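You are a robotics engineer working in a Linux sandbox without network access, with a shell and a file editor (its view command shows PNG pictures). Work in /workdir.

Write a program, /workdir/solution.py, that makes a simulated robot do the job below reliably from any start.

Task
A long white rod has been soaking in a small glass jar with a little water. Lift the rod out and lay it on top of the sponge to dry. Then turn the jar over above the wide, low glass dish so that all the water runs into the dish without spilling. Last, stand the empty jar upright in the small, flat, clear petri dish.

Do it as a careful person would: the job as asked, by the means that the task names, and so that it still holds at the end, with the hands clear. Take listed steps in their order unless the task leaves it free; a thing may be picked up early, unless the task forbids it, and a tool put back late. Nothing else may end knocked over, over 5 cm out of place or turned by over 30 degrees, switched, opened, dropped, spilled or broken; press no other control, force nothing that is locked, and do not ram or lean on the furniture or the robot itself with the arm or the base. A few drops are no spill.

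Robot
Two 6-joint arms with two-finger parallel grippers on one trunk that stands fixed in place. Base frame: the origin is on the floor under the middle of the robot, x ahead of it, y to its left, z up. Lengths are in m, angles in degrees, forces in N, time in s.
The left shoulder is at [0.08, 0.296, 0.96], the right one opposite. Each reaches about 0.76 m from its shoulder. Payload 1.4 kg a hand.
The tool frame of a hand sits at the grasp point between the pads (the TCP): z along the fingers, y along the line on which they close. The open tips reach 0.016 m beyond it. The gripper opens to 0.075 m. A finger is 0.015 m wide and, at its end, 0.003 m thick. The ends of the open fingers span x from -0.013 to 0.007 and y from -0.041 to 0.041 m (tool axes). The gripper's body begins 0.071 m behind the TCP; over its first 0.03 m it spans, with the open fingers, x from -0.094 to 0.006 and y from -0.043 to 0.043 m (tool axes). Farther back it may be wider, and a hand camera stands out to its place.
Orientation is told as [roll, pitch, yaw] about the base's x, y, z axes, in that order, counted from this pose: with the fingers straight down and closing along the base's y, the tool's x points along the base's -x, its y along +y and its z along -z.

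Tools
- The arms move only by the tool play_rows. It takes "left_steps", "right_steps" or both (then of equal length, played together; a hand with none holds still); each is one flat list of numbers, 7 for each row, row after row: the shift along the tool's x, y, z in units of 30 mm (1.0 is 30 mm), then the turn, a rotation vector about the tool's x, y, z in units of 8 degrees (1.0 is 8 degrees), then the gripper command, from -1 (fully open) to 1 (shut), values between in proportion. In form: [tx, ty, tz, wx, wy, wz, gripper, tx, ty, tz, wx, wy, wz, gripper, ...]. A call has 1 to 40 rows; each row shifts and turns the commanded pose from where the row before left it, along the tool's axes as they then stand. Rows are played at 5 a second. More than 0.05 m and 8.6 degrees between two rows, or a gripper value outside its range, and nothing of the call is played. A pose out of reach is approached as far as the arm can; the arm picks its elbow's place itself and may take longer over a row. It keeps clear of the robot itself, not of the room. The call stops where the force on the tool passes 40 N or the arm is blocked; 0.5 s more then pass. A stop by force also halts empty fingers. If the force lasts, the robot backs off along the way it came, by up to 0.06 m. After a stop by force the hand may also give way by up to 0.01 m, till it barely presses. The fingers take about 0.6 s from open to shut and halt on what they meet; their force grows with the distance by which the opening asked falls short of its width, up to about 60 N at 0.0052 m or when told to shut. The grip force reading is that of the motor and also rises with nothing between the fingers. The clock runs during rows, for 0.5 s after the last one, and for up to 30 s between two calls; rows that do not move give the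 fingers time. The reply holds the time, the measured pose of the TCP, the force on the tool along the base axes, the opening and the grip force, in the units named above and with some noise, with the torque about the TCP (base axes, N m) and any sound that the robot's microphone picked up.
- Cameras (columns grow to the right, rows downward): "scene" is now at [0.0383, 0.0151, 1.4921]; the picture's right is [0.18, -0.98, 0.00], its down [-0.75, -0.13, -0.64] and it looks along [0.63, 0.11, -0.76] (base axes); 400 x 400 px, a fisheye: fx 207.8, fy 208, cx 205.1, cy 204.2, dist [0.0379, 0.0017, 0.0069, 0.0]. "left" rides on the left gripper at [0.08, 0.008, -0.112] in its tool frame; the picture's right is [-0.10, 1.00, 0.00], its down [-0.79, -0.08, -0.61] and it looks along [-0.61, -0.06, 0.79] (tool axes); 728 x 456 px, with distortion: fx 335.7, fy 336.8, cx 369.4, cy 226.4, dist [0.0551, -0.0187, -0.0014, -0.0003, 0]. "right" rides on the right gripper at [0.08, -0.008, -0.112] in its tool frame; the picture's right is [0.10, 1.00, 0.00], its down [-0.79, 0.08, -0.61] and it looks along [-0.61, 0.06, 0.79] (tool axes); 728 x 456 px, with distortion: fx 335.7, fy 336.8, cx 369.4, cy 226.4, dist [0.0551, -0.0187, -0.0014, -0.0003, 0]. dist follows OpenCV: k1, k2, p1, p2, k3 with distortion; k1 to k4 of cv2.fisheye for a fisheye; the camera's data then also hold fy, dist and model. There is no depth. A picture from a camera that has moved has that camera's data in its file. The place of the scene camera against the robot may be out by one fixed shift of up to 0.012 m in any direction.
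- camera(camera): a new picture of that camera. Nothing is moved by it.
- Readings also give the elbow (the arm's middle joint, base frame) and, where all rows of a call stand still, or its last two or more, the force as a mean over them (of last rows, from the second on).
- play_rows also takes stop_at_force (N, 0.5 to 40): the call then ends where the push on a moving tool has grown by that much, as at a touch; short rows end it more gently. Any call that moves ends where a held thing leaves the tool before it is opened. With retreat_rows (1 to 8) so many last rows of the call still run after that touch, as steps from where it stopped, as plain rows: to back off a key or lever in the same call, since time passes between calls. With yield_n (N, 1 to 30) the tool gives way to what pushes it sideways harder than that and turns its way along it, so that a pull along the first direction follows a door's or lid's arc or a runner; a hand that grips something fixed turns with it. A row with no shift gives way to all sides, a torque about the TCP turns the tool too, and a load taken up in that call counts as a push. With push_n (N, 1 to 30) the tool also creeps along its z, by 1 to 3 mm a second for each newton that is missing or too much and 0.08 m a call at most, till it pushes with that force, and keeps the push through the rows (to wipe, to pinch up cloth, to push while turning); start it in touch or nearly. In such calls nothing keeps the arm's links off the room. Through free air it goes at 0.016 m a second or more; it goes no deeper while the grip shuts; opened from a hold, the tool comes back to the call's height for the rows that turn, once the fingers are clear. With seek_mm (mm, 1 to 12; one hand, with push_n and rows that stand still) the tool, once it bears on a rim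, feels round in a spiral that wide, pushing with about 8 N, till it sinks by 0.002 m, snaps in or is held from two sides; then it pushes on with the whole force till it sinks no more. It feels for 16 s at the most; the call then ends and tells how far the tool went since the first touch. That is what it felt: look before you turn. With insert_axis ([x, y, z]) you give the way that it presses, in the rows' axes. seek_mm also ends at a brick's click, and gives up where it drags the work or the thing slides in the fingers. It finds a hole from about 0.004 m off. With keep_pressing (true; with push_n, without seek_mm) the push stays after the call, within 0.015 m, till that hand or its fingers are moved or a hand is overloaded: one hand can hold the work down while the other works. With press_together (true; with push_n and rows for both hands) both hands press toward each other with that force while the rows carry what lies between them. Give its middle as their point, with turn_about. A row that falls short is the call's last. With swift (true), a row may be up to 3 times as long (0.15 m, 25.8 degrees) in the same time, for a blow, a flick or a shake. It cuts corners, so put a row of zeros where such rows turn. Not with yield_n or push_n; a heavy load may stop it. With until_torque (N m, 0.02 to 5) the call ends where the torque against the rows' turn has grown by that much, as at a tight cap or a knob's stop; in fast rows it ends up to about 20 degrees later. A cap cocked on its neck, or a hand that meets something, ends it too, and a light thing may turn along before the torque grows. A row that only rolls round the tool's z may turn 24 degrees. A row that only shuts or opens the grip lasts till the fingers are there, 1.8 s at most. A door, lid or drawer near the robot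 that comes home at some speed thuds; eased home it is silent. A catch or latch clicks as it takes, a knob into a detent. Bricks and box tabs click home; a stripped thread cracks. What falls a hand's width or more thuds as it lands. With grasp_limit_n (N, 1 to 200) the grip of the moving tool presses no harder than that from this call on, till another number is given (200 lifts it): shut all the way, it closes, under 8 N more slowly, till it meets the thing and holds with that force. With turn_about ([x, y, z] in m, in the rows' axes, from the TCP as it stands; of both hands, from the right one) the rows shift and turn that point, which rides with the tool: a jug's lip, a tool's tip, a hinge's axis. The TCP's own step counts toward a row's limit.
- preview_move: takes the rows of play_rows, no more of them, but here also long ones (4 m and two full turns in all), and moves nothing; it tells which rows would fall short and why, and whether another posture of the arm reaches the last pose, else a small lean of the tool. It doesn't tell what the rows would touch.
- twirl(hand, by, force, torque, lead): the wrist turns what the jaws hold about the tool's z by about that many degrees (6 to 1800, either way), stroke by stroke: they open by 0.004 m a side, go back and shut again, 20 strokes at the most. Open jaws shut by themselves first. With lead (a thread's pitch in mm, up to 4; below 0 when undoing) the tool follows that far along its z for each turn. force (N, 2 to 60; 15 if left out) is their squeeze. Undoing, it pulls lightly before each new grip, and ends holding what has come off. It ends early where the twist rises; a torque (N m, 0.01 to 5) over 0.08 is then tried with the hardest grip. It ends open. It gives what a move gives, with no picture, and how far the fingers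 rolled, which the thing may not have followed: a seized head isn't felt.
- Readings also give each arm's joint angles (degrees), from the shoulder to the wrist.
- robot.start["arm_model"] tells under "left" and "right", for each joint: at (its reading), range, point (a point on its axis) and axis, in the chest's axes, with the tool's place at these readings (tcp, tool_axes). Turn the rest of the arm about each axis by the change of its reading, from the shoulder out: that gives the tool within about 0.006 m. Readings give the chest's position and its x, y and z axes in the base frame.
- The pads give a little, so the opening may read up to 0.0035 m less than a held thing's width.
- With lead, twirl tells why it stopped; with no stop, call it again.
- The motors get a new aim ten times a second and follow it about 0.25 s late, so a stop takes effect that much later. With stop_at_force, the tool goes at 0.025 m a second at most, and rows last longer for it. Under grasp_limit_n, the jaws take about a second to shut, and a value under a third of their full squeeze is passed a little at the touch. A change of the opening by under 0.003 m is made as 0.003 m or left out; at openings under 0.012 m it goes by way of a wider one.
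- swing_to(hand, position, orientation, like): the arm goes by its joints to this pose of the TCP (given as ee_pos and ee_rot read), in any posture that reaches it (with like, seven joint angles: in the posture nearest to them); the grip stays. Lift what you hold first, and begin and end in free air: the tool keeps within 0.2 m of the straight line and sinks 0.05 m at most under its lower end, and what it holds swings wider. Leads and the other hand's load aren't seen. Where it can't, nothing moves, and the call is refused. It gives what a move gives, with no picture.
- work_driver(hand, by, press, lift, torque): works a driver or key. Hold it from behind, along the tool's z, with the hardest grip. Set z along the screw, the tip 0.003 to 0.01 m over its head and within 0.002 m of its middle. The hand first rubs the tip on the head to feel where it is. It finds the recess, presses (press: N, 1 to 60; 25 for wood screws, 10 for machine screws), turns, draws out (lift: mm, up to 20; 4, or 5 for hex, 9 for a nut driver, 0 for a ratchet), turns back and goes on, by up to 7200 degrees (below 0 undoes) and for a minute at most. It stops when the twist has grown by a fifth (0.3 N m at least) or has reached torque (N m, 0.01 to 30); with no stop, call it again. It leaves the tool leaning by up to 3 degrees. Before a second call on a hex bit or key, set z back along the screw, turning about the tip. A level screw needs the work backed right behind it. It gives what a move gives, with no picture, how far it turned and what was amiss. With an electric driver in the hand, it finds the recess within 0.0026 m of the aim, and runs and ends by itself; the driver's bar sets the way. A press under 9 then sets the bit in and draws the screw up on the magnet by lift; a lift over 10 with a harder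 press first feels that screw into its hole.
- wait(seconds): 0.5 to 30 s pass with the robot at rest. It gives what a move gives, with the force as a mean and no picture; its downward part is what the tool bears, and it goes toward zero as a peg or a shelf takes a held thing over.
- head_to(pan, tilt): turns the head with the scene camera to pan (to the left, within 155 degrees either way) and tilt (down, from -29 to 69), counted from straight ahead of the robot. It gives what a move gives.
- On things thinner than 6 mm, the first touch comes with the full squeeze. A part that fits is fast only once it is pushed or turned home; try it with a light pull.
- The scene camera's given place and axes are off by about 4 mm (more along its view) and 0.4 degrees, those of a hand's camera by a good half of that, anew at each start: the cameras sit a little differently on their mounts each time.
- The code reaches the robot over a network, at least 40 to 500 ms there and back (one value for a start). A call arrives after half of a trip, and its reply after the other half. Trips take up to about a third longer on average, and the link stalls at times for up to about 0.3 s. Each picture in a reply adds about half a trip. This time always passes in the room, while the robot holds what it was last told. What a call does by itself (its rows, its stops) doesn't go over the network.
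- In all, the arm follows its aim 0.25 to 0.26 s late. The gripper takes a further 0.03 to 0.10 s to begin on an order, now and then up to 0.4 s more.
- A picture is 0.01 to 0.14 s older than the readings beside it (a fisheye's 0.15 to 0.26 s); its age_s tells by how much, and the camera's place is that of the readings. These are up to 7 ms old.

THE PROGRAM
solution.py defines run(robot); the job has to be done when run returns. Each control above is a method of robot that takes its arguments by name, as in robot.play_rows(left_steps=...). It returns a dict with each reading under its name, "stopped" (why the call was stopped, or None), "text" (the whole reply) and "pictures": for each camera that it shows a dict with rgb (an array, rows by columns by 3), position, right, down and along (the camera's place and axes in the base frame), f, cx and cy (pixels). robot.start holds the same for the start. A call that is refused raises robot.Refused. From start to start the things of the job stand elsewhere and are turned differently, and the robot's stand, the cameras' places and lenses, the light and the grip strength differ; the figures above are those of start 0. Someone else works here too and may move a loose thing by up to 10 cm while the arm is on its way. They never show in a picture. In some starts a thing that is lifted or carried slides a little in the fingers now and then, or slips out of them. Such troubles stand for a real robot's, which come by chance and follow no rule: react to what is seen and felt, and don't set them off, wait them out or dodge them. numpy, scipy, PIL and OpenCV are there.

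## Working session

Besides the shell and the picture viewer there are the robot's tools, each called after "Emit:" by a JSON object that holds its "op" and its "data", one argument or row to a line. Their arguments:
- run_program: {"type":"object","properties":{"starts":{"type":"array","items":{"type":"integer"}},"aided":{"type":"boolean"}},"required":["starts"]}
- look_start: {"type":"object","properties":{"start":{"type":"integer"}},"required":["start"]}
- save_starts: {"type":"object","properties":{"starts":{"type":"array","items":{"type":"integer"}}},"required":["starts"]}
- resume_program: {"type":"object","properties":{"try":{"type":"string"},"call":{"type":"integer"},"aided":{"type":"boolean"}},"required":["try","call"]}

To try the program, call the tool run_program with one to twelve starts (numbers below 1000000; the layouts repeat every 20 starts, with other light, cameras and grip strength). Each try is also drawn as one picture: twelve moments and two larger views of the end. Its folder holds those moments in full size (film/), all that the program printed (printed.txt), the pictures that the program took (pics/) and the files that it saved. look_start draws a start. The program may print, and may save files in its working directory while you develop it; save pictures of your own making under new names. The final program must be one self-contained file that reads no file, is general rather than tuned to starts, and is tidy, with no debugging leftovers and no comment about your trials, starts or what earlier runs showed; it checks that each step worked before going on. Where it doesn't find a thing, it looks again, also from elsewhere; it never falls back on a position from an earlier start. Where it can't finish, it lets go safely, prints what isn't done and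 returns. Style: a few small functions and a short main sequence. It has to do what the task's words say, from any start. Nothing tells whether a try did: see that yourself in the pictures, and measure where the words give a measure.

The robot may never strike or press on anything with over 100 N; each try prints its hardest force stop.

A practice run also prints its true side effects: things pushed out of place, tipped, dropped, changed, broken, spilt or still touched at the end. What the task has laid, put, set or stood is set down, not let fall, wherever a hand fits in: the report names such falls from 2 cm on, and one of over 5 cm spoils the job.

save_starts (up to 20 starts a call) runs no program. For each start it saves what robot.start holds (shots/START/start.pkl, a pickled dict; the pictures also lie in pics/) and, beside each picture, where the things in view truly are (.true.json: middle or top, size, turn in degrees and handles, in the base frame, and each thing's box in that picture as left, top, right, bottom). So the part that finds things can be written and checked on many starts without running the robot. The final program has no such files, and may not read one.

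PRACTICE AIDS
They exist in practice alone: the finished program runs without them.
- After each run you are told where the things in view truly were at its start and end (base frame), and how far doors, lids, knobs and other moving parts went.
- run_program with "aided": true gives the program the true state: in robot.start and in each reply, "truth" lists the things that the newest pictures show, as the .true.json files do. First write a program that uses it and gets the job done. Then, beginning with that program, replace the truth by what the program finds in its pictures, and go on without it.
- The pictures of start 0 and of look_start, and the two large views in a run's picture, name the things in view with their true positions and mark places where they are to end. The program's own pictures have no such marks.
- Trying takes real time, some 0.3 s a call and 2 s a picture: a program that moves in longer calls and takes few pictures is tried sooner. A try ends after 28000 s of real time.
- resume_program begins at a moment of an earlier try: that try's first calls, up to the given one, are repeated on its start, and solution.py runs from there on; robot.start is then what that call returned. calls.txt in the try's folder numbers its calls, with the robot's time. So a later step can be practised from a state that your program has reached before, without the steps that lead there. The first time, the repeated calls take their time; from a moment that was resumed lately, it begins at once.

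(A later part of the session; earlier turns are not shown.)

```bash
mkdir -p /workdir/dev; cd /workdir/dev; cat > kin0.py <<'E'
import pickle,numpy as np
from scipy.spatial.transform import Rotation as Rot
np.set_printoptions(precision=4,suppress=True)
for s in (0,1,7):
  d=pickle.load(open(f'../shots/{s}/start.pkl','rb'))
  for side in ('left','right'):
    m=d['arm_model'][side]
    P=np.array(m['point']);A=np.array(m['axis']);q=np.array(m['at'])
    def fk(qq):
        R=np.eye(3);t=np.zeros(3);pts=[];ax=[]
        for i in range(7):
            pts.append(R@P[i]+t);ax.append(R@A[i])
            if not A[i].any(): continue
            r=Rot.from_rotvec(A[i]/np.linalg.norm(A[i])*np.radians(qq[i]-q[i])).as_matrix()
            t=t+R@(P[i]-r@P[i]);R=R@r
        return R@np.array(m['tcp'])+t,R@np.array(m['tool_axes']).T,np.array(pts),np.array(ax)
    p,R,pts,ax=fk([0,0,0,90,0,90,0])
    print(s,side,p,R.ravel());print(np.hstack([pts,ax]))
E
python3 kin0.py
```

```text
0 left [0.5652 0.3    0.2799] [-0.0001  0.      1.     -0.0001  1.     -0.     -1.     -0.0001 -0.0001]
[[ 0.06    0.3    -0.0409  0.      0.     -1.    ]
 [ 0.08    0.3     0.      0.0001  1.      0.    ]
 [ 0.08    0.3     0.      0.      0.      0.    ]
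 [ 0.08    0.2999  0.264   0.0001  1.      0.    ]
 [ 0.325   0.2999  0.3239  0.0001  1.      0.    ]
 [ 0.399   0.2999  0.3635 -0.      0.      1.    ]
 [ 0.4343  0.2999  0.324  -1.      0.      0.0001]]
0 right [ 0.5653 -0.3     0.28  ] [-0.0002 -0.0001  1.      0.      1.      0.0001 -1.      0.0001 -0.0002]
[[ 0.06   -0.3    -0.0409  0.      0.      1.    ]
 [ 0.08   -0.3     0.     -0.0001  1.      0.    ]
 [ 0.08   -0.3     0.      0.      0.      0.    ]
 [ 0.08   -0.3     0.2639 -0.0001  1.     -0.    ]
 [ 0.325  -0.3     0.324  -0.0001  1.     -0.    ]
 [ 0.399  -0.2999  0.3635 -0.0001 -0.     -1.    ]
 [ 0.4343 -0.3     0.324   1.      0.0001 -0.0002]]
1 left [0.5653 0.3    0.28  ] [-0.  0.  1. -0.  1.  0. -1.  0. -0.]
[[ 0.06    0.3    -0.0409  0.      0.     -1.    ]
 [ 0.08    0.3     0.     -0.0001  1.      0.    ]
 [ 0.08    0.3     0.      0.      0.      0.    ]
 [ 0.08    0.3     0.264  -0.0001  1.      0.    ]
 [ 0.325   0.3     0.324  -0.0001  1.     -0.    ]
 [ 0.3991  0.3001  0.3635  0.0001  0.      1.    ]
 [ 0.4343  0.3     0.324  -1.     -0.      0.    ]]
1 right [ 0.5653 -0.3     0.2801] [ 0.0001  0.0001  1.      0.0001  1.     -0.0001 -1.     -0.      0.0001]
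[[ 0.06   -0.3    -0.0409  0.      0.      1.    ]
 [ 0.08   -0.3     0.      0.      1.      0.    ]
 [ 0.08   -0.3     0.      0.      0.      0.    ]
 [ 0.08   -0.3     0.2639  0.      1.      0.    ]
 [ 0.325  -0.2999  0.3241  0.      1.      0.    ]
 [ 0.399  -0.3     0.3635  0.0001 -0.     -1.    ]
 [ 0.4343 -0.3     0.324   1.     -0.0001  0.0001]]
7 left [0.5653 0.3    0.28  ] [ 0.0001  0.0001  1.      0.      1.     -0.0001 -1.     -0.      0.0001]
[[ 0.06    0.3    -0.0409  0.      0.     -1.    ]
 [ 0.08    0.3     0.      0.0001  1.      0.    ]
 [ 0.08    0.3     0.      0.      0.      0.    ]
 [ 0.08    0.3     0.2641  0.0001  1.     -0.    ]
 [ 0.325   0.2999  0.324   0.0001  1.     -0.    ]
 [ 0.399   0.3     0.3634 -0.0002  0.      1.    ]
 [ 0.4343  0.3     0.324  -1.      0.0001 -0.0001]]
7 right [ 0.5653 -0.3     0.28  ] [ 0.     -0.0001  1.      0.      1.      0.0001 -1.      0.      0.0001]
[[ 0.06   -0.3    -0.0409  0.      0.      1.    ]
 [ 0.08   -0.3     0.     -0.      1.      0.    ]
 [ 0.08   -0.3     0.      0.      0.      0.    ]
 [ 0.08   -0.2999  0.264  -0.      1.      0.    ]
 [ 0.325  -0.3     0.324  -0.      1.      0.    ]
 [ 0.399  -0.3     0.3635  0.0001  0.     -1.    ]
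 [ 0.4343 -0.3     0.324   1.      0.0001  0.0001]]
```

```bash
cd /workdir/dev; cat > kin.py <<'E'
import numpy as np
from scipy.spatial.transform import Rotation as Rot
np.set_printoptions(precision=4,suppress=True,linewidth=160)
UP=np.array([0,0,1.]);R0=np.diag([-1.,1,-1])
L1=0.264;L2=np.hypot(0.245,0.06);A2=np.arctan2(0.06,0.245);L3=0.074;L4=0.1663;OFF=0.044
def rv(v): return Rot.from_rotvec(np.radians(v)).as_matrix()
def tool(az,pitch,roll=0):
    return rv([0,0,az])@rv([0,pitch-90,0])@R0@rv([0,0,roll])
def ik(side,p,R):
    """returns (j1,j2,j4,j5,j6,j7 in deg, right-arm convention), slack in reach"""
    base=np.array([0.06,0.3 if side=='left' else -0.3,0.96])
    W=p-R@np.array([OFF,0,L4])-base
    j1=np.arctan2(W[1],W[0]);e=np.array([np.cos(j1),np.sin(j1),0]);n=np.cross(UP,e)
    z=R[:,2];j6=np.arcsin(np.clip(z@n,-1,1))
    pit=np.arctan2(-z[2],z@e)
    r=W@e-0.02-L3*np.cos(pit);h=W[2]+L3*np.sin(pit)
    D=np.hypot(r,h);slack=L1+L2-D
    D=min(D,L1+L2-1e-9);D=max(D,0.02)
    a=np.arccos(np.clip((L1**2+D*D-L2**2)/(2*L1*D),-1,1));b=np.arccos(np.clip((L2**2+D*D-L1**2)/(2*L2*D),-1,1))
    el=np.arctan2(h,r)
    j2=np.pi/2-(el+a);fore=-(el-b-A2)
    j4=fore+np.pi/2-j2;j5=pit-fore
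    x0=-np.sin(pit)*e-np.cos(pit)*UP;y0=np.cross(z,x0)
    j7=np.arctan2(R[:,0]@y0,R[:,0]@x0)
    return np.degrees([j1,j2,j4,j5,j6,j7]),slack
def margin(side,p,R):
    q,s=ik(side,p,R)
    return min(s*1000,q[1]+88,118-q[1],175-q[2],88-abs(q[3]),88-abs(q[4]),118-abs(q[5]))
def eul(r): return Rot.from_euler('xyz',r,degrees=True).as_matrix()@R0
if __name__=='__main__':
    print(ik('left',np.array([0.2998, 0.2457, 0.885]),eul([0.2,-0.3,0])))
    print(ik('right',np.array([0.3978, -0.3007, 0.8844]),eul([0.4,-0.2,0])))
    import json
    for s in range(20):
        T={x['name']:np.array(x['centre']) for x in json.load(open(f'../shots/{s}/pics/000_scene.true.json'))['things']}
        out=[]
        for side in('right','left'):
            base=np.array([0.06,0.3 if side=='left' else -0.3])
            for nm in('rod jar','petri dish','sponge'):
                c=T[nm];az=np.degrees(np.arctan2(*(c[:2]-base)[::-1]))
                best=-1
                for th in range(0,91):
                    if margin(side,np.array([c[0],c[1],0.96 if nm!='sponge' else 0.92]),tool(az,th))>3:best=th
                out.append(best)
            out.append(round(float(np.linalg.norm(T['crystallising dish'][:2]-base)-0.02),3))
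        print(s,out)
E
python3 kin.py
```

```text
(array([-10.9775,   7.5505, 118.6258,  53.5672,   0.2535, -10.9775]), np.float64(0.20135293464217374))
(array([-0.2797, 26.765 , 93.3128, 59.7242,  0.401 , -0.2797]), np.float64(0.11941154637651419))
0 [52, 58, 83, 0.609, 42, 14, 55, 0.452]
1 [42, 50, 66, 0.698, 39, 8, 68, 0.522]
2 [42, 29, 67, 0.674, 39, -1, 34, 0.522]
3 [30, 55, 59, 0.774, 35, 16, 48, 0.583]
4 [42, 71, 69, 0.703, 39, 32, 70, 0.528]
5 [42, 54, 76, 0.714, 39, 18, 56, 0.532]
6 [48, 75, 78, 0.628, 30, 15, 59, 0.517]
7 [42, 45, 76, 0.675, 39, -1, 47, 0.496]
8 [38, 56, 65, 0.691, 27, -1, 43, 0.576]
9 [42, 72, 73, 0.675, 39, 29, 67, 0.496]
10 [42, 62, 68, 0.71, 39, 43, 78, 0.537]
11 [42, 65, 73, 0.693, 39, 11, 72, 0.526]
12 [42, 65, 75, 0.675, 39, 10, 58, 0.496]
13 [52, 61, 84, 0.617, 42, 17, 63, 0.441]
14 [42, 70, 66, 0.701, 39, 33, 73, 0.525]
15 [45, 71, 67, 0.689, 49, 46, 86, 0.492]
16 [48, 74, 78, 0.632, 30, -1, 51, 0.548]
17 [34, 66, 64, 0.725, 46, 30, 62, 0.484]
18 [42, 69, 65, 0.705, 39, 31, 69, 0.526]
19 [52, 76, 83, 0.628, 42, 33, 72, 0.503]
```

```bash
cd /workdir/dev; cat > pour0.py <<'E'
from kin import *
import itertools
base=np.array([0.06,-0.3])
ors=[(az,p,r) for az in range(-70,71,5) for p in range(-50,31,5) for r in range(60,181,4)]
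Rs=[tool(*o) for o in ors]
for th in (15,25,30,40):
  a=-np.array([np.cos(np.radians(th)),0,np.sin(np.radians(th))])
  tl=np.array([np.degrees(np.arccos((R@a)[2])) for R in Rs]);order=np.argsort(-tl)
  for dist in (0.45,0.5,0.55,0.6,0.65,0.68,0.7,0.72,0.74):
    res=None
    for i in order:
        R=Rs[i]
        mouth=np.array([0.08+dist,-0.3,1.0+0.033*np.sin(np.radians(tl[i]))])
        p=mouth-R@a*0.035
        if margin('right',p,R)>3:
            res=(round(tl[i]),ors[i],ik('right',p,R)[0].round());break
    print(th,dist,res)
E
time python3 pour0.py
```

```text
15 0.45 (160, (-70, 5, 180), array([ 20.,  41.,  79.,  55., -85., -95.]))
15 0.5 (160, (70, 5, 176), array([-18.,  47.,  70.,  37.,  84., 111.]))
15 0.55 (155, (70, 10, 180), array([-16.,  65.,  33.,  60.,  79., 112.]))
15 0.6 (165, (-65, -15, 164), array([ 14.,  88.,  31., -83., -71., 112.]))
15 0.65 (145, (-50, -20, 144), array([ 11.,  84.,  38., -68., -55., 113.]))
15 0.68 (138, (-40, -20, 136), array([  9.,  83.,  35., -57., -45., 115.]))
15 0.7 (130, (-25, -25, 128), array([  5.,  85.,  33., -57., -27., 114.]))
15 0.72 (123, (-20, -20, 120), array([  4.,  86.,  27., -44., -22., 111.]))
15 0.74 (116, (-10, -5, 116), array([  2.,  79.,  26., -20., -12., 115.]))
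25 0.45 (150, (-70, 5, 180), array([  19.,   39.,   83.,   46.,  -85., -103.]))
25 0.5 (149, (70, 5, 172), array([-17.,  46.,  73.,  31.,  84., 113.]))
25 0.55 (145, (70, 10, 176), array([-15.,  63.,  35.,  57.,  79., 111.]))
25 0.6 (162, (-65, -15, 164), array([ 13.,  87.,  33., -82., -71., 113.]))
25 0.65 (147, (-45, -25, 144), array([  9.,  84.,  39., -72., -47., 114.]))
25 0.68 (137, (-30, -30, 132), array([  5.,  90.,  29., -64., -30., 112.]))
25 0.7 (133, (-25, -25, 128), array([  5.,  88.,  27., -53., -27., 114.]))
25 0.72 (123, (-20, -15, 120), array([  4.,  82.,  31., -39., -23., 113.]))
25 0.74 None
30 0.45 (145, (70, 5, 180), array([-19.,  38.,  84.,  42.,  85., 106.]))
30 0.5 (143, (70, 5, 168), array([-17.,  45.,  73.,  28.,  84., 112.]))
30 0.55 (141, (-60, -10, 144), array([ 14.,  58.,  84., -84., -71., 113.]))
30 0.6 (159, (-65, -15, 164), array([ 13.,  87.,  34., -82., -71., 114.]))
30 0.65 (148, (-45, -25, 144), array([  9.,  85.,  39., -72., -47., 114.]))
30 0.68 (139, (-30, -30, 132), array([  5.,  91.,  26., -62., -30., 113.]))
30 0.7 (132, (-30, -20, 128), array([  6.,  86.,  28., -48., -33., 114.]))
30 0.72 (123, (-20, -15, 120), array([  4.,  83.,  27., -37., -23., 114.]))
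30 0.74 None
40 0.45 (135, (-70, 5, 180), array([  18.,   36.,   87.,   34.,  -85., -113.]))
40 0.5 (133, (70, 5, 164), array([-16.,  45.,  74.,  23.,  84., 112.]))
40 0.55 (136, (-60, -10, 144), array([ 13.,  58.,  84., -83., -71., 114.]))
40 0.6 (150, (-65, -15, 160), array([ 12.,  85.,  37., -82., -70., 111.]))
40 0.65 (148, (-35, -35, 140), array([  5.,  90.,  33., -76., -32., 114.]))
40 0.68 (137, (-35, -25, 132), array([  6.,  88.,  28., -58., -36., 112.]))
40 0.7 (131, (-20, -25, 124), array([  3.,  88.,  27., -52., -21., 114.]))
40 0.72 (119, (-5, -15, 116), array([ -0.,  81.,  30., -37.,  -5., 115.]))
40 0.74 None/workdir/dev/pour0.py:8: RuntimeWarning: invalid value encountered in arccos
  tl=np.array([np.degrees(np.arccos((R@a)[2])) for R in Rs]);order=np.argsort(-tl)

real	0m12.835s
user	0m13.006s
sys	0m0.028s
```

```bash
cd /workdir/dev; cat > base_exp.py <<'E'
import pickle,time
LOG=[]
def pose(r,side): return np.array(r[side+'_ee_pos']),eul(r[side+'_ee_rot'])
def rows_to(p0,R0_,p1,R1,grip,step=0.03,turn=7.0):
    w=Rot.from_matrix(R0_.T@R1).as_rotvec()
    n=int(max(1,np.ceil(np.linalg.norm(p1-p0)/step),np.ceil(np.degrees(np.linalg.norm(w))/turn)))
    rows=[];R=R0_
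    for i in range(n):
        rows.append([*(R.T@(p1-p0)/n/0.03),*(np.degrees(w)/n/8),grip])
        R=R@Rot.from_rotvec(w/n).as_matrix()
    return rows
def flat(rows): return [float(v) for r in rows for v in r]
def log(tag,r):
    LOG.append((tag,r)); return r
def save():
    pickle.dump(LOG,open('log.pkl','wb'))
E
cat > e1.py <<'E'
def run(robot):
    r=log('start',robot.start)
    print(r.get('truth'))
    p,R=pose(r,'right')
    def go(p1,R1,tag):
        nonlocal p,R
        p1=np.array(p1)
        t=time.time()
        r=robot.play_rows(right_steps=flat(rows_to(p,R,p1,R1,-1)))
        p,R=p1,R1
        pm,Rm=pose(r,'right')
        print(tag,r['clock'],r['stopped'],'err',(pm-p)*1000,Rot.from_matrix(Rm@R.T).as_rotvec(degrees=True),r['right_contact_force'],list(r['pictures']),round(time.time()-t,1),margin('right',p,R))
        log(tag,r)
        return r
    def pic(tag,c='right'):
        t=time.time()
        r=log(tag,robot.camera(camera=c));print('pic',r['clock'],round(time.time()-t,1),pose(r,'right')[0])
    r=go([0.38,-0.3,1.05],tool(0,90),'up');print(r['text'])
    pic('a')
    r=robot.play_rows(right_steps=[0,0,0,0,0,0,-1]);print('zero',pose(r,'right')[0])
    r=robot.play_rows(right_steps=[0,0,0,0,0,0,-1]);print('zero',pose(r,'right')[0])
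    go([0.40,-0.18,1.10],tool(20,85),'v1');pic('v1')
    go([0.42,-0.12,1.05],tool(25,70),'v2');pic('v2')
    go([0.47,-0.2,1.0],tool(15,80),'v3');pic('v3')
    go([0.48,-0.09,1.03],tool(26,50),'v4');pic('v4')
    go([0.53,-0.066,1.0],tool(26,35),'v5');pic('v5')
    go([0.56,-0.051,0.99],tool(26,30),'v6');pic('v6');pic('v6s','scene')
    save()
E
cat kin.py | sed '/^if __name__/,$d' > k.py; cat k.py base_exp.py e1.py > ../solution.py
```

```text
(no output)
```

Emit:
{"op": "run_program", "data": {
  "starts": [5],
  "aided": true
}}

```text
start 5: the program crashed; ended at 2 s after 2 calls; force stops 0; side effects: none; picture: runs/003_start5/film.png
truly, at the start (base frame, m): white stirring rod middle [0.651, -0.029, 0.98], turned -45.0 degrees; sponge middle [0.515, -0.084, 0.896]; rod jar middle [0.636, -0.014, 0.935], turned -45.0 degrees; crystallising dish middle [0.602, 0.195, 0.922], turned -37.0 degrees; petri dish middle [0.632, -0.16, 0.887], turned -132.0 degrees; lab wipes box middle [0.545, 0.468, 1.051], turned -56.0 degrees; masking tape roll middle [0.771, -0.255, 0.904], turned -45.0 degrees
truly, at the end (base frame, m): white stirring rod middle [0.651, -0.029, 0.98], turned -45.0 degrees; sponge middle [0.515, -0.084, 0.896]; rod jar middle [0.636, -0.014, 0.935], turned -45.0 degrees; crystallising dish middle [0.602, 0.195, 0.922], turned -37.0 degrees; petri dish middle [0.632, -0.16, 0.887], turned -132.0 degrees; lab wipes box middle [0.545, 0.468, 1.051], turned -56.0 degrees; masking tape roll middle [0.771, -0.255, 0.904], turned -45.0 degrees
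, 'foot_top_z': [0.888, 1.071]}, {'name': 'sponge', 'centre': [0.515, -0.084, 0.896], 'corners': [[0.543, -0.038, 0.897], [0.462, -0.077, 0.909], [0.488, -0.131, 0.883], [0.569, -0.091, 0.883]], 'top_z': 0.912}, {'name': 'rod jar', 'centre': [0.636, -0.014, 0.935], 'size': [0.066, 0.066, 0.11], 'yaw': -45.0, 'tilt': 0, 'foot_top_z': [0.88, 0.99]}, {'name': 'crystallising dish', 'centre': [0.602, 0.195, 0.922], 'size': [0.2, 0.2, 0.085], 'yaw': -37.0, 'tilt': 0, 'foot_top_z': [0.88, 0.965]}, {'name': 'petri dish', 'centre': [0.632, -0.16, 0.887], 'size': [0.088, 0.088, 0.014], 'yaw': -132.0, 'tilt': 0, 'foot_top_z': [0.88, 0.894]}, {'name': 'lab wipes box', 'centre': [0.545, 0.468, 1.051], 'size': [0.173, 0.12, 0.343], 'yaw': -56.0, 'tilt': 0, 'foot_top_z': [0.88, 1.223]}, {'name': 'masking tape roll', 'centre': [0.771, -0.255, 0.904], 'size': [0.12, 0.12, 0.048], 'yaw': -45.0, 'tilt': 0, 'foot_top_z': [0.88, 0.928]}]
up 1.6 None err [ 14.4  -0.3 -41.9] [ 0.3   -2.3    0.006] [-1.0, -0.4, -4.7] [] 0.7 -9.015517614416709
clock: 1.6
left_ee_pos: [0.3071, 0.2981, 0.8841]
left_ee_rot: [-0.4, -0.5, -0.4]
left_contact_force: [0.3, -0.6, 0.7]
left_moment: [0.03, -0.01, 0.0]
left_finger_gap: 0.0749
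left_finger_force: 0.1
left_joint angles: [0.2, 7.9, 0.0, 118.4, 53.2, 89.6, -0.2]
left_elbow: [0.1159, 0.3, 1.221]
right_ee_pos: [0.3944, -0.3003, 1.0081]
right_ee_rot: [0.3, -2.3, 0.0]
right_contact_force: [-1.0, -0.4, -4.7]
right_moment: [0.0, -0.41, -0.01]
right_finger_gap: 0.0749
right_finger_force: 0.1
right_joint angles: [-0.2, 22.4, 0.0, 70.8, 84.4, 89.7, -0.2]
right_elbow: [0.181, -0.3, 1.2038]
right hand out of reach, approached as far as the arm can: row 5 (row 5: joint 4 at its end (1 is at the shoulder); short by 0.007 m and 0.0 degrees)
right joints allow a turn about the tool's z of: [120.0, -120.0]
chest position: [-0.0001, -0.0, 0.9601]
chest axes: [[1.0, 0.0, 0.0], [0.0, 1.0, 0.0], [0.0, 0.0, 1.0]]
head pan, tilt: [9.1, 49.5]
Traceback (most recent call last):
  File "solution.py", line 64, in run
    pic('a')
    ~~~^^^^^
  File "solution.py", line 62, in pic
    r=log(tag,robot.camera(camera=c));print('pic',r['clock'],round(time.time()-t,1),pose(r,'right')[0])
                                                  ~^^^^^^^^^
KeyError: 'clock'
```

```bash
cd /workdir/dev; cat > e1.py <<'E'
def run(robot):
    r=log('start',robot.start)
    p,R=pose(r,'right')
    def show(tag,r):
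        pm,Rm=pose(r,'right')
        print(tag,r['clock'],r['stopped'],'err',((pm-p)*1000).round(1),Rot.from_matrix(Rm@R.T).as_rotvec(degrees=True).round(1),r['right_contact_force'],list(r['pictures']),round(margin('right',p,R)), (ik('right',pm,Rm)[0]-ik('right',p,R)[0]).round(2))
        log(tag,r)
    def go(p1,R1,tag):
        nonlocal p,R
        p1=np.array(p1)
        r=robot.play_rows(right_steps=flat(rows_to(p,R,p1,R1,-1)))
        p,R=p1,R1
        show(tag,r)
        r=robot.wait(seconds=0.5);show(' w',r)
        return r
    def pic(tag,c='right'):
        t=time.time()
        r=log(tag,robot.camera(camera=c));print('pic',list(r),round(time.time()-t,1),r['text'])
    r=go([0.38,-0.3,1.0],tool(0,80),'up');print(r['text'])
    pic('a')
    r=robot.play_rows(right_steps=[0,0,0,0,0,0,-1]);show('zero',r)
    r=robot.play_rows(right_steps=[0,0,0,0,0,0,-1]);show('zero',r)
    go([0.40,-0.18,1.08],tool(20,70),'v1');pic('v1')
    go([0.42,-0.12,1.05],tool(25,70),'v2');pic('v2')
    go([0.47,-0.2,1.0],tool(15,80),'v3');pic('v3')
    go([0.48,-0.09,1.03],tool(26,50),'v4');pic('v4')
    go([0.53,-0.066,1.01],tool(26,35),'v5');pic('v5')
    go([0.56,-0.051,1.0],tool(26,30),'v6');pic('v6');pic('v6s','scene')
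    save()
E
cat k.py base_exp.py e1.py > ../solution.py
```

```text
(no output)
```

Emit:
{"op": "run_program", "data": {
  "starts": [5],
  "aided": true
}}

```text
start 5: the program ran to its end; ended at 20 s after 24 calls; force stops 0; side effects: none; picture: runs/004_start5/film.png
truly, at the start (base frame, m): white stirring rod middle [0.651, -0.029, 0.98], turned -45.0 degrees; sponge middle [0.515, -0.084, 0.896]; rod jar middle [0.636, -0.014, 0.935], turned -45.0 degrees; crystallising dish middle [0.602, 0.195, 0.922], turned -37.0 degrees; petri dish middle [0.632, -0.16, 0.887], turned -132.0 degrees; lab wipes box middle [0.545, 0.468, 1.051], turned -56.0 degrees; masking tape roll middle [0.771, -0.255, 0.904], turned -45.0 degrees
truly, at the end (base frame, m): white stirring rod middle [0.651, -0.029, 0.98], turned -45.0 degrees; sponge middle [0.515, -0.084, 0.896]; rod jar middle [0.636, -0.014, 0.935], turned -45.0 degrees; crystallising dish middle [0.602, 0.195, 0.922], turned -37.0 degrees; petri dish middle [0.632, -0.16, 0.887], turned -132.0 degrees; masking tape roll middle [0.771, -0.255, 0.904], turned -45.0 degrees; lab wipes box middle [0.545, 0.468, 1.051], turned -56.0 degrees
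0.9972]
right_ee_rot: [0.1, -9.3, 0.0]
right_contact_force: [-0.8, -0.1, -1.8]
right_mean force: [-0.13, 0.09, -1.87]
right_moment: [0.01, -0.03, 0.0]
right_finger_gap: 0.0749
right_finger_force: 0.0
right_joint angles: [-0.2, 11.2, 0.0, 87.4, 72.1, 89.8, -0.2]
right_elbow: [0.131, -0.3, 1.2188]
chest position: [-0.0001, -0.0, 0.9601]
chest axes: [[1.0, 0.0, 0.0], [0.0, 1.0, 0.0], [0.0, 0.0, 1.0]]
head pan, tilt: [9.1, 49.5]
pic ['stopped', 'text', 'taken', 'truth', 'pictures'] 0.5 taken
zero 3.4 None err [-2.  -0.7 -2.7] [0.1 0.7 0. ] [-0.7, -0.4, -1.4] [] 16 [-0.17  0.16  0.43  0.11  0.13 -0.17]
zero 4.2 None err [-1.9 -0.7 -2.7] [0.1 0.7 0. ] [-0.2, -0.2, -1.4] [] 16 [-0.17  0.19  0.4   0.11  0.13 -0.17]
v1 5.8 None err [-1.3 -2.1 -0.5] [ 0.2 -0.2 -0.5] [-6.1, -2.8, -5.6] [] 7 [-0.29 -0.79  1.19 -0.6   0.03  0.2 ]
 w 6.8 None err [-1.2 -1.8 -0.5] [ 0.2 -0.2 -0.5] [-3.5, -2.0, -4.2] [] 7 [-0.24 -0.74  1.12 -0.59  0.01  0.24]
pic ['stopped', 'text', 'taken', 'truth', 'pictures'] 0.6 taken
v2 8.4 None err [-1.8 -0.8  3.2] [ 0.4 -0.4  0.2] [-8.0, -4.6, -6.4] [] 11 [-0.07 -0.85  0.54 -0.19  0.25 -0.17]
 w 9.4 None err [-1.8 -0.7  3.2] [ 0.5 -0.3  0.2] [-4.1, -3.7, -2.3] [] 11 [-0.1  -0.84  0.52 -0.19  0.36 -0.19]
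pic ['stopped', 'text', 'taken', 'truth', 'pictures'] 0.5 taken
v3 11.0 None err [4.  1.3 1. ] [ 0.6 -1.7 -0.2] [-8.6, -1.1, -5.2] [] 4 [-0.02 -1.15  1.7  -2.35  0.1   0.19]
 w 12.1 None err [4.3 1.1 1.1] [ 0.6 -1.7 -0.2] [-7.9, -2.2, -4.8] [] 4 [-0.05 -1.05  1.51 -2.26  0.11  0.15]
pic ['stopped', 'text', 'taken', 'truth', 'pictures'] 0.5 taken
v4 13.8 None err [ 0.3  0.2 -4.4] [-0.4  0.9  0.2] [2.2, 1.1, 1.7] [] 45 [-0.06  0.9  -0.66  0.76  0.21 -0.11]
 w 15.0 None err [ 0.1  0.5 -4.4] [-0.3  0.8  0.2] [4.3, 2.0, 1.7] [] 45 [-0.01  0.8  -0.47  0.57  0.17 -0.08]
pic ['stopped', 'text', 'taken', 'truth', 'pictures'] 0.6 taken
v5 16.3 None err [0.5 0.5 7.2] [ 0.3 -0.6  0. ] [1.7, 0.8, 1.9] [] 73 [ 0.03 -0.43 -0.59  0.32 -0.03  0.01]
 w 17.4 None err [0.7 0.1 7. ] [ 0.3 -0.6  0. ] [0.6, 0.3, 1.8] [] 73 [-0.03 -0.43 -0.55  0.28  0.02 -0.02]
pic ['stopped', 'text', 'taken', 'truth', 'pictures'] 0.5 taken
v6 18.5 None err [-3.2 -1.7  2.5] [-0.1 -0.1 -0.1] [-2.2, -1.8, 0.4] [] 82 [ 0.05 -0.89  0.68  0.21 -0.17 -0.08]
 w 19.6 None err [-3.2 -1.7  2.4] [-0.1 -0.1 -0.1] [-3.5, -2.5, -0.8] [] 82 [ 0.05 -0.89  0.7   0.19 -0.17 -0.08]
pic ['stopped', 'text', 'taken', 'truth', 'pictures'] 0.5 taken
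pic ['stopped', 'text', 'taken', 'truth', 'pictures'] 0.4 taken
```

```bash
cd /workdir; ls runs/004_start5 runs/004_start5/*/; cat runs/004_start5/calls.txt | cut -c1-200; head -c 1500 runs/004_start5/printed.txt
```

```text
runs/004_start5:
calls.txt
film
film.png
log.pkl
pics
printed.txt
solution.py

runs/004_start5/film/:
00_0s.png
01_0s.png
02_6s.png
03_6s.png
04_11s.png
05_11s.png
06_16s.png
07_16s.png
08_20s.png
09_20s.png
10_20s.png
11_20s.png

runs/004_start5/pics/:
000_left.json
000_left.png
000_right.json
000_right.png
000_scene.json
000_scene.png
003_right.json
003_right.png
009_right.json
009_right.png
012_right.json
012_right.png
016_right.json
016_right.png
019_right.json
019_right.png
023_right.json
023_right.png
026_right.json
026_right.png
027_scene.json
027_scene.png
1 1.4 s play_rows
2 2.5 s wait
3 2.6 s camera
4 3.4 s play_rows
5 4.2 s play_rows
6 5.8 s play_rows
7 6.8 s wait
8 7.0 s camera
9 8.4 s play_rows
10 9.4 s wait
11 9.5 s camera
12 11.0 s play_rows
13 12.1 s wait
14 12.2 s camera
15 13.8 s play_rows
16 15.0 s wait
17 15.1 s camera
18 16.3 s play_rows
19 17.4 s wait
20 17.5 s camera
21 18.5 s play_rows
22 19.6 s wait
23 19.7 s camera
24 19.8 s camera
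up 1.4 None err [-2.5 -1.  -4. ] [0.1 0.9 0. ] [-4.9, 0.0, -5.3] [] 16 [-0.22  0.22  0.66  0.02  0.13 -0.22]
 w 2.5 None err [-2.  -0.7 -2.8] [0.1 0.7 0. ] [-0.8, -0.1, -1.8] [] 16 [-0.17  0.16  0.45  0.09  0.13 -0.17]
clock: 2.5
left_ee_pos: [0.3071, 0.2981, 0.8841]
left_ee_rot: [-0.4, -0.5, -0.4]
left_contact_force: [-0.1, -0.5, -0.1]
left_mean force: [0.11, -0.07, -0.14]
left_moment: [-0.01, -0.01, 0.01]
left_finger_gap: 0.0749
left_finger_force: 0.1
left_joint angles: [0.2, 7.9, 0.0, 118.4, 53.2, 89.6, -0.2]
left_elbow: [0.1159, 0.3, 1.221]
right_ee_pos: [0.378, -0.3007, 0.9972]
right_ee_rot: [0.1, -9.3, 0.0]
right_contact_force: [-0.8, -0.1, -1.8]
right_mean force: [-0.13, 0.09, -1.87]
right_moment: [0.01, -0.03, 0.0]
right_finger_gap: 0.0749
right_finger_force: 0.0
right_joint angles: [-0.2, 11.2, 0.0, 87.4, 72.1, 89.8, -0.2]
right_elbow: [0.131, -0.3, 1.2188]
chest position: [-0.0001, -0.0, 0.9601]
chest axes: [[1.0, 0.0, 0.0], [0.0, 1.0, 0.0], [0.0, 0.0, 1.0]]
head pan, tilt: [9.1, 49.5]
pic ['stopped', 'text', 'taken', 'truth', 'pictures'] 0.5 taken
zero 3.4 None err [-2.  -0.7 -2.7] [0.1 0.7 0. ] [-0.7, -0.4, -1.4] [] 16 [-0.17  0.16  0.43  0.11  0.13 -0.17]
zero 4.2 None err [-1.9 -0.7 -2.7] [0.1 0.7 0. ] [-0.2, -0.2, -1.4] [] 16 [-0.17  0.19  0.4   0.11  0.13 -0.17]
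v1 5.8 None err [-1.3 -2.1 -0.5] [ 0.2 -0.2 -0.5] [-6.1, -2.8, -5.6] [] 7 [-0.29 -0.79  1.19 -0.6   0.03  0.2 ]
 w 6.8 None err [-1.2 -1.8 -0.5] [ 0.2 -0.2 -0.5] [-3.5, -2.0, -4.2] [] 7 [-0.24 -0.74  1
```

View /workdir/runs/004_start5/film.png

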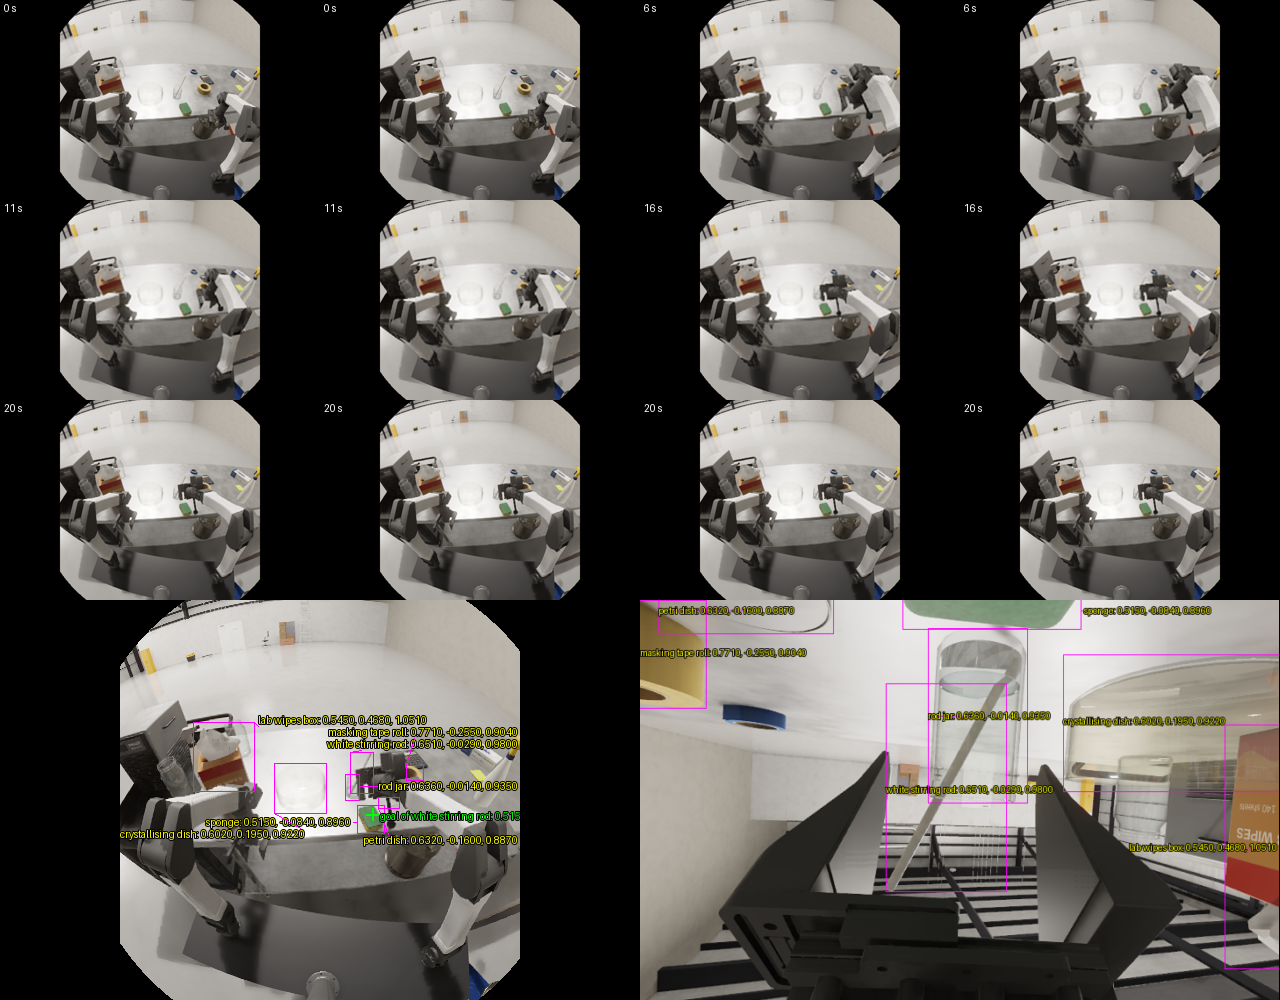

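```bash
cd /workdir/dev; cat > mont.py <<'E'
import sys,numpy as np,glob
from PIL import Image,ImageDraw
def mont(ims,out,cols=2,labels=None):
    h=max(i.shape[0] for i in ims);w=max(i.shape[1] for i in ims)
    rows=-(-len(ims)//cols);M=np.zeros((rows*h,cols*w,3),np.uint8)
    for k,i in enumerate(ims):
        if i.ndim==2:i=np.dstack([i]*3)
        M[k//cols*h:k//cols*h+i.shape[0],k%cols*w:k%cols*w+i.shape[1]]=i[...,:3]
    I=Image.fromarray(M);d=ImageDraw.Draw(I)
    if labels:
        for k,l in enumerate(labels): d.text((k%cols*w+3,k//cols*h+3),l,fill=(255,0,0))
    I.save(out)
if __name__=='__main__':
    fs=sys.argv[3:]
    ims=[np.array(Image.open(f).convert('RGB')) for f in fs]
    ims=[i[::-1,::-1] if i.shape[1]==728 else i for i in ims]
    mont(ims,sys.argv[1],int(sys.argv[2]),[f.split('/')[-1] for f in fs])
E
python3 mont.py /tmp/a.png 2 ../runs/004_start5/pics/0{09,12,16,19,23,26}_right.png
```

```text
(no output)
```

View /tmp/a.png

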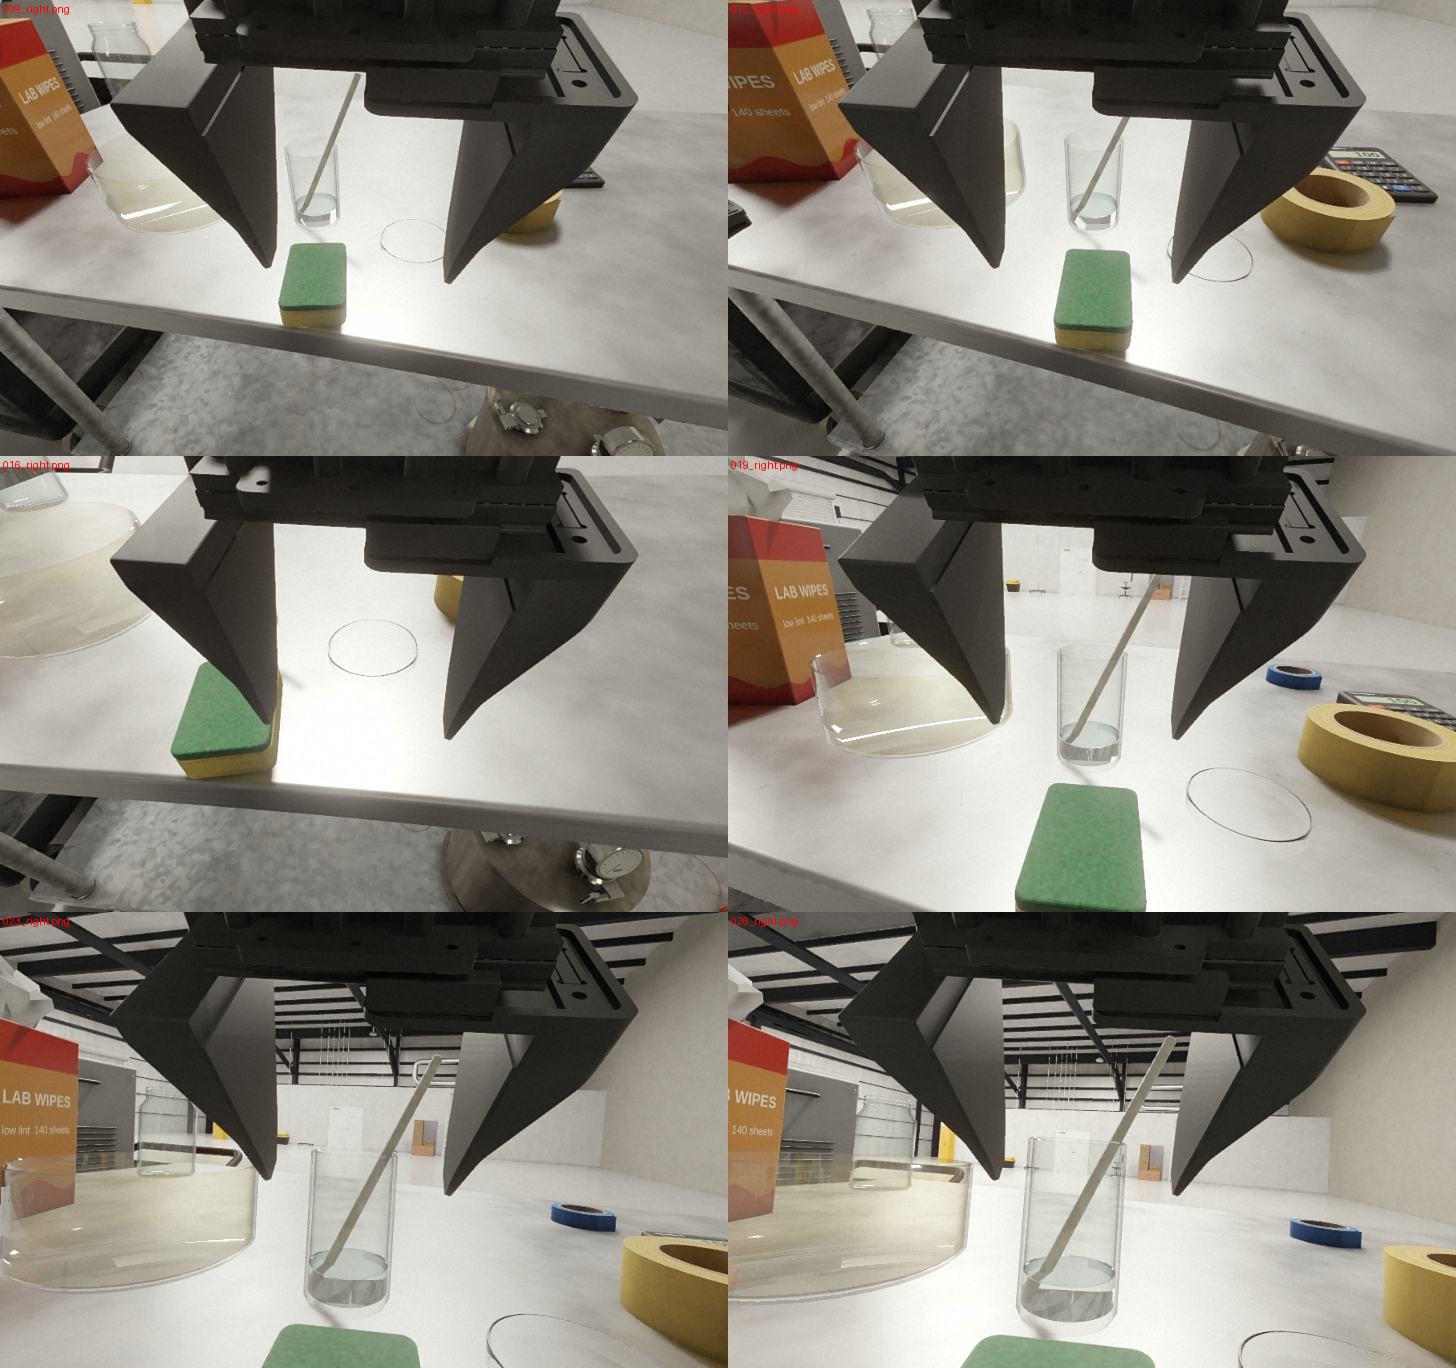

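```bash
cd /workdir/dev; cat > vis.py <<'E'
import numpy as np,cv2,pickle,json
from kin import *
from mont import mont
def project(cam,P):
    P=np.asarray(P,float);d=P-np.asarray(cam['position'])
    x=d@np.asarray(cam['right']);y=d@np.asarray(cam['down']);z=d@np.asarray(cam['along'])
    k=cam['dist']
    if cam['model']=='fisheye':
        r=np.hypot(x,y)+1e-12;t=np.arctan2(r,z);t2=t*t
        s=t*(1+t2*(k[0]+t2*(k[1]+t2*(k[2]+t2*k[3]))))/r;u,v=x*s,y*s
    else:
        z=np.maximum(z,1e-3);x=x/z;y=y/z;r2=np.minimum(x*x+y*y,2.5);s=1+r2*(k[0]+r2*(k[1]+r2*k[4]))
        u=x*s+2*k[2]*x*y+k[3]*(r2+2*x*x);v=y*s+k[2]*(r2+2*y*y)+2*k[3]*x*y
    return np.stack([cam['f']*u+cam['cx'],cam['fy']*v+cam['cy']],-1)
def circle(c,r,z,n=60):
    a=np.linspace(0,2*np.pi,n);return np.stack([c[0]+r*np.cos(a),c[1]+r*np.sin(a),z+0*a],1)
def shapes(truth):
    out=[]
    for t in truth:
        c=np.array(t['centre'])
        if t['name'] in('rod jar','petri dish','crystallising dish','masking tape roll'):
            for z in t['foot_top_z']: out.append(circle(c,t['size'][0]/2,z))
        if t['name']=='sponge':
            k=np.array(t['corners']+t['corners'][:1]);k[:,2]=t['top_z'];out.append(k)
        if t['name']=='white stirring rod':
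            tl=np.radians(t['tilt']);y=np.radians(t['yaw'])
            d=np.array([np.sin(tl)*np.cos(y),np.sin(tl)*np.sin(y),np.cos(tl)]);out.append(c+np.linspace(-.1,.1,9)[:,None]*d)
    return out
def draw(cam,curves,S=1,col=(255,0,0),im=None):
    if im is None: im=cv2.resize(np.ascontiguousarray(cam['rgb']),None,fx=S,fy=S,interpolation=cv2.INTER_CUBIC)
    for c in curves:
        uv=(project(cam,c)+0.5)*S-0.5
        cv2.polylines(im,[np.clip(uv*16,-1e6,1e6).round().astype(np.int32)],False,col,1,cv2.LINE_AA,4)
    return im
if __name__=='__main__':
    import sys
    L=pickle.load(open(sys.argv[1]+'/log.pkl','rb'));T=L[0][1]['truth']
    ims=[]
    for tag,r in L[1:]:
        for n,cam in r['pictures'].items():
            if n!='scene' and tag!='a': ims.append(draw(cam,shapes(T))[::-1,::-1])
    mont(ims,'/tmp/a.png',2)
    print(L[-2][1]['truth'])
E
python3 vis.py ../runs/004_start5
```

```text
[{'name': 'white stirring rod', 'centre': [0.651, -0.029, 0.98], 'size': [0.008, 0.008, 0.2], 'yaw': -45.0, 'tilt': 26, 'foot_top_z': [0.888, 1.071]}, {'name': 'sponge', 'centre': [0.515, -0.084, 0.896], 'corners': [[0.543, -0.038, 0.897], [0.462, -0.077, 0.909], [0.488, -0.131, 0.883], [0.569, -0.091, 0.883]], 'top_z': 0.912}, {'name': 'rod jar', 'centre': [0.636, -0.014, 0.935], 'size': [0.066, 0.066, 0.11], 'yaw': -45.0, 'tilt': 0, 'foot_top_z': [0.88, 0.99]}, {'name': 'crystallising dish', 'centre': [0.602, 0.195, 0.922], 'size': [0.2, 0.2, 0.085], 'yaw': -37.0, 'tilt': 0, 'foot_top_z': [0.88, 0.965]}, {'name': 'petri dish', 'centre': [0.632, -0.16, 0.887], 'size': [0.088, 0.088, 0.014], 'yaw': -132.0, 'tilt': 0, 'foot_top_z': [0.88, 0.894]}, {'name': 'masking tape roll', 'centre': [0.771, -0.255, 0.904], 'size': [0.12, 0.12, 0.048], 'yaw': -45.0, 'tilt': 0, 'foot_top_z':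 [0.88, 0.928]}, {'name': 'lab wipes box', 'centre': [0.545, 0.468, 1.051], 'size': [0.173, 0.12, 0.343], 'yaw': -56.0, 'tilt': 0, 'foot_top_z': [0.88, 1.223]}]
```

View /tmp/a.png

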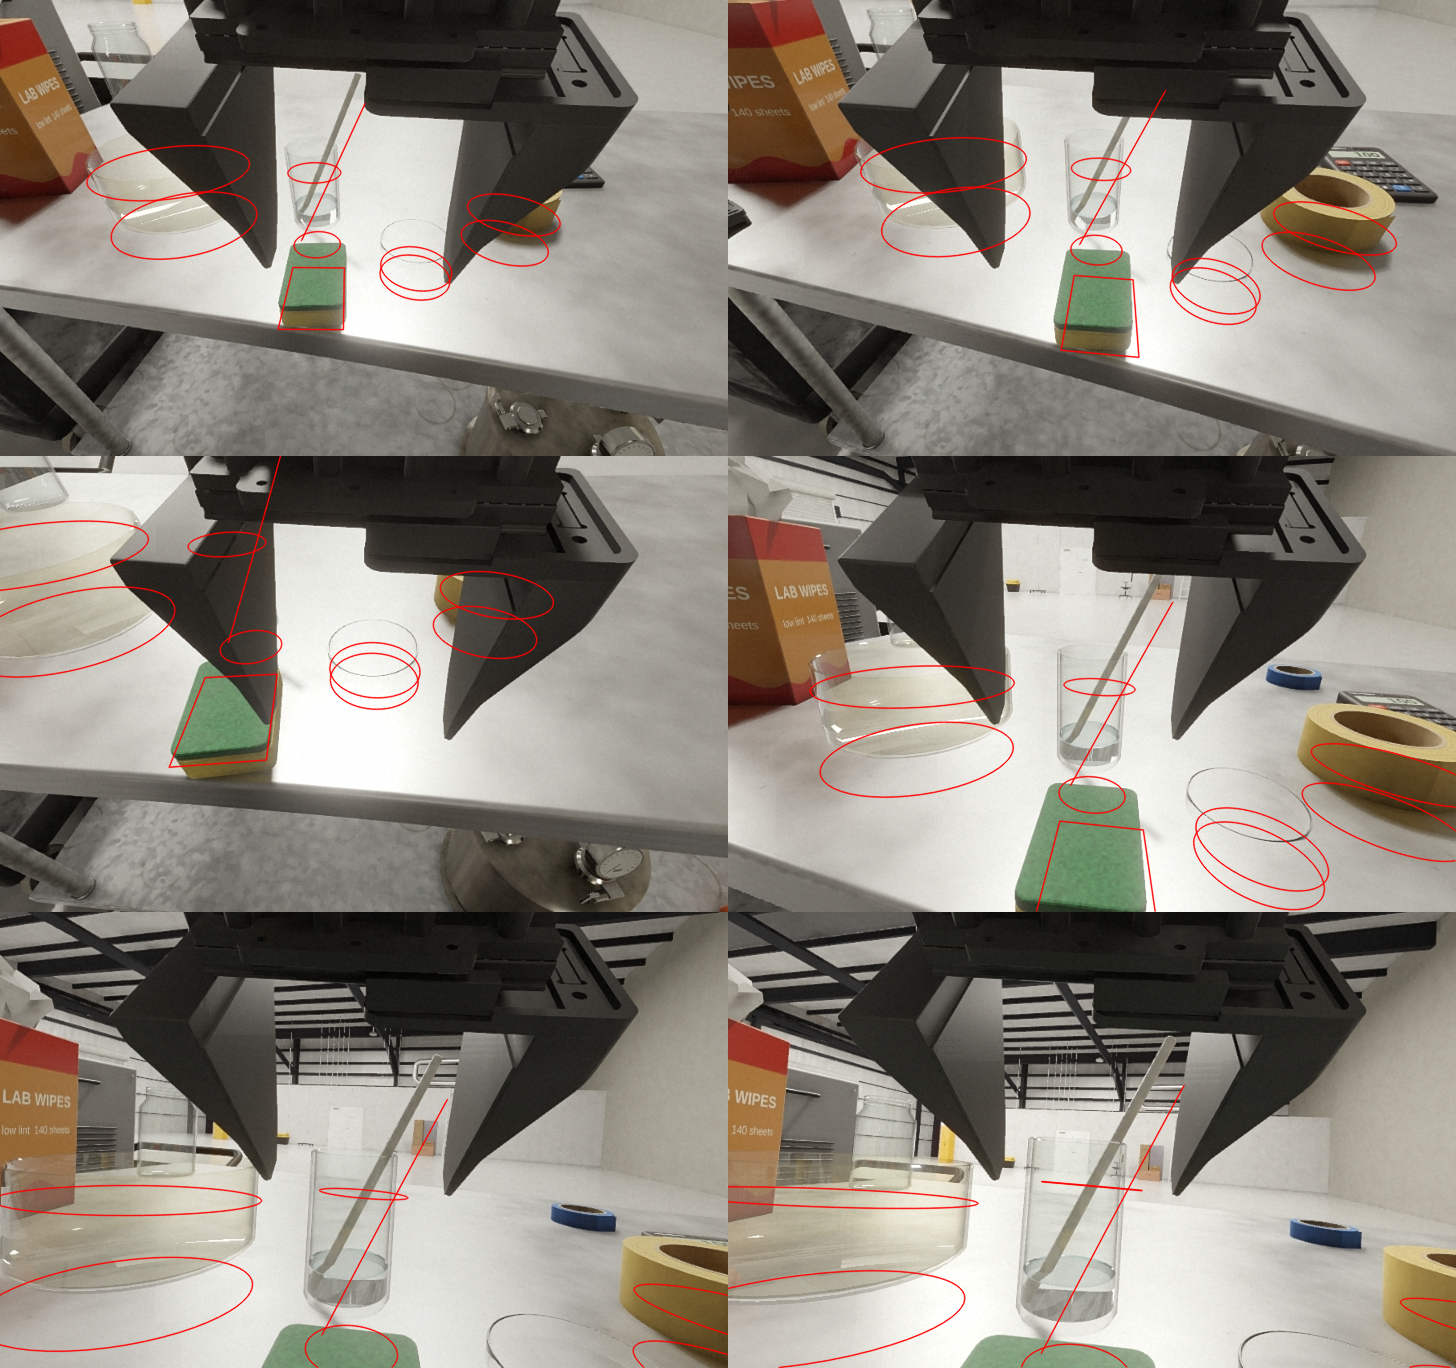

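```bash
cd /workdir/dev; python3 -c "
import cv2,numpy as np
from mont import mont
from PIL import Image
def L(n): return np.array(Image.open(f'../runs/004_start5/pics/{n}_right.png').convert('RGB'))[::-1,::-1]
a=L('026')[200:440,260:440];b=L('019')[160:340,290:425];c=L('019')[290:410,440:600];d=L('012')[230:370,300:430]
z=lambda i,s:cv2.resize(np.ascontiguousarray(i),None,fx=s,fy=s,interpolation=cv2.INTER_CUBIC)
mont([z(a,3),z(b,4),z(c,4),z(d,5)],'/tmp/a.png',2)
"
```

```text
(no output)
```

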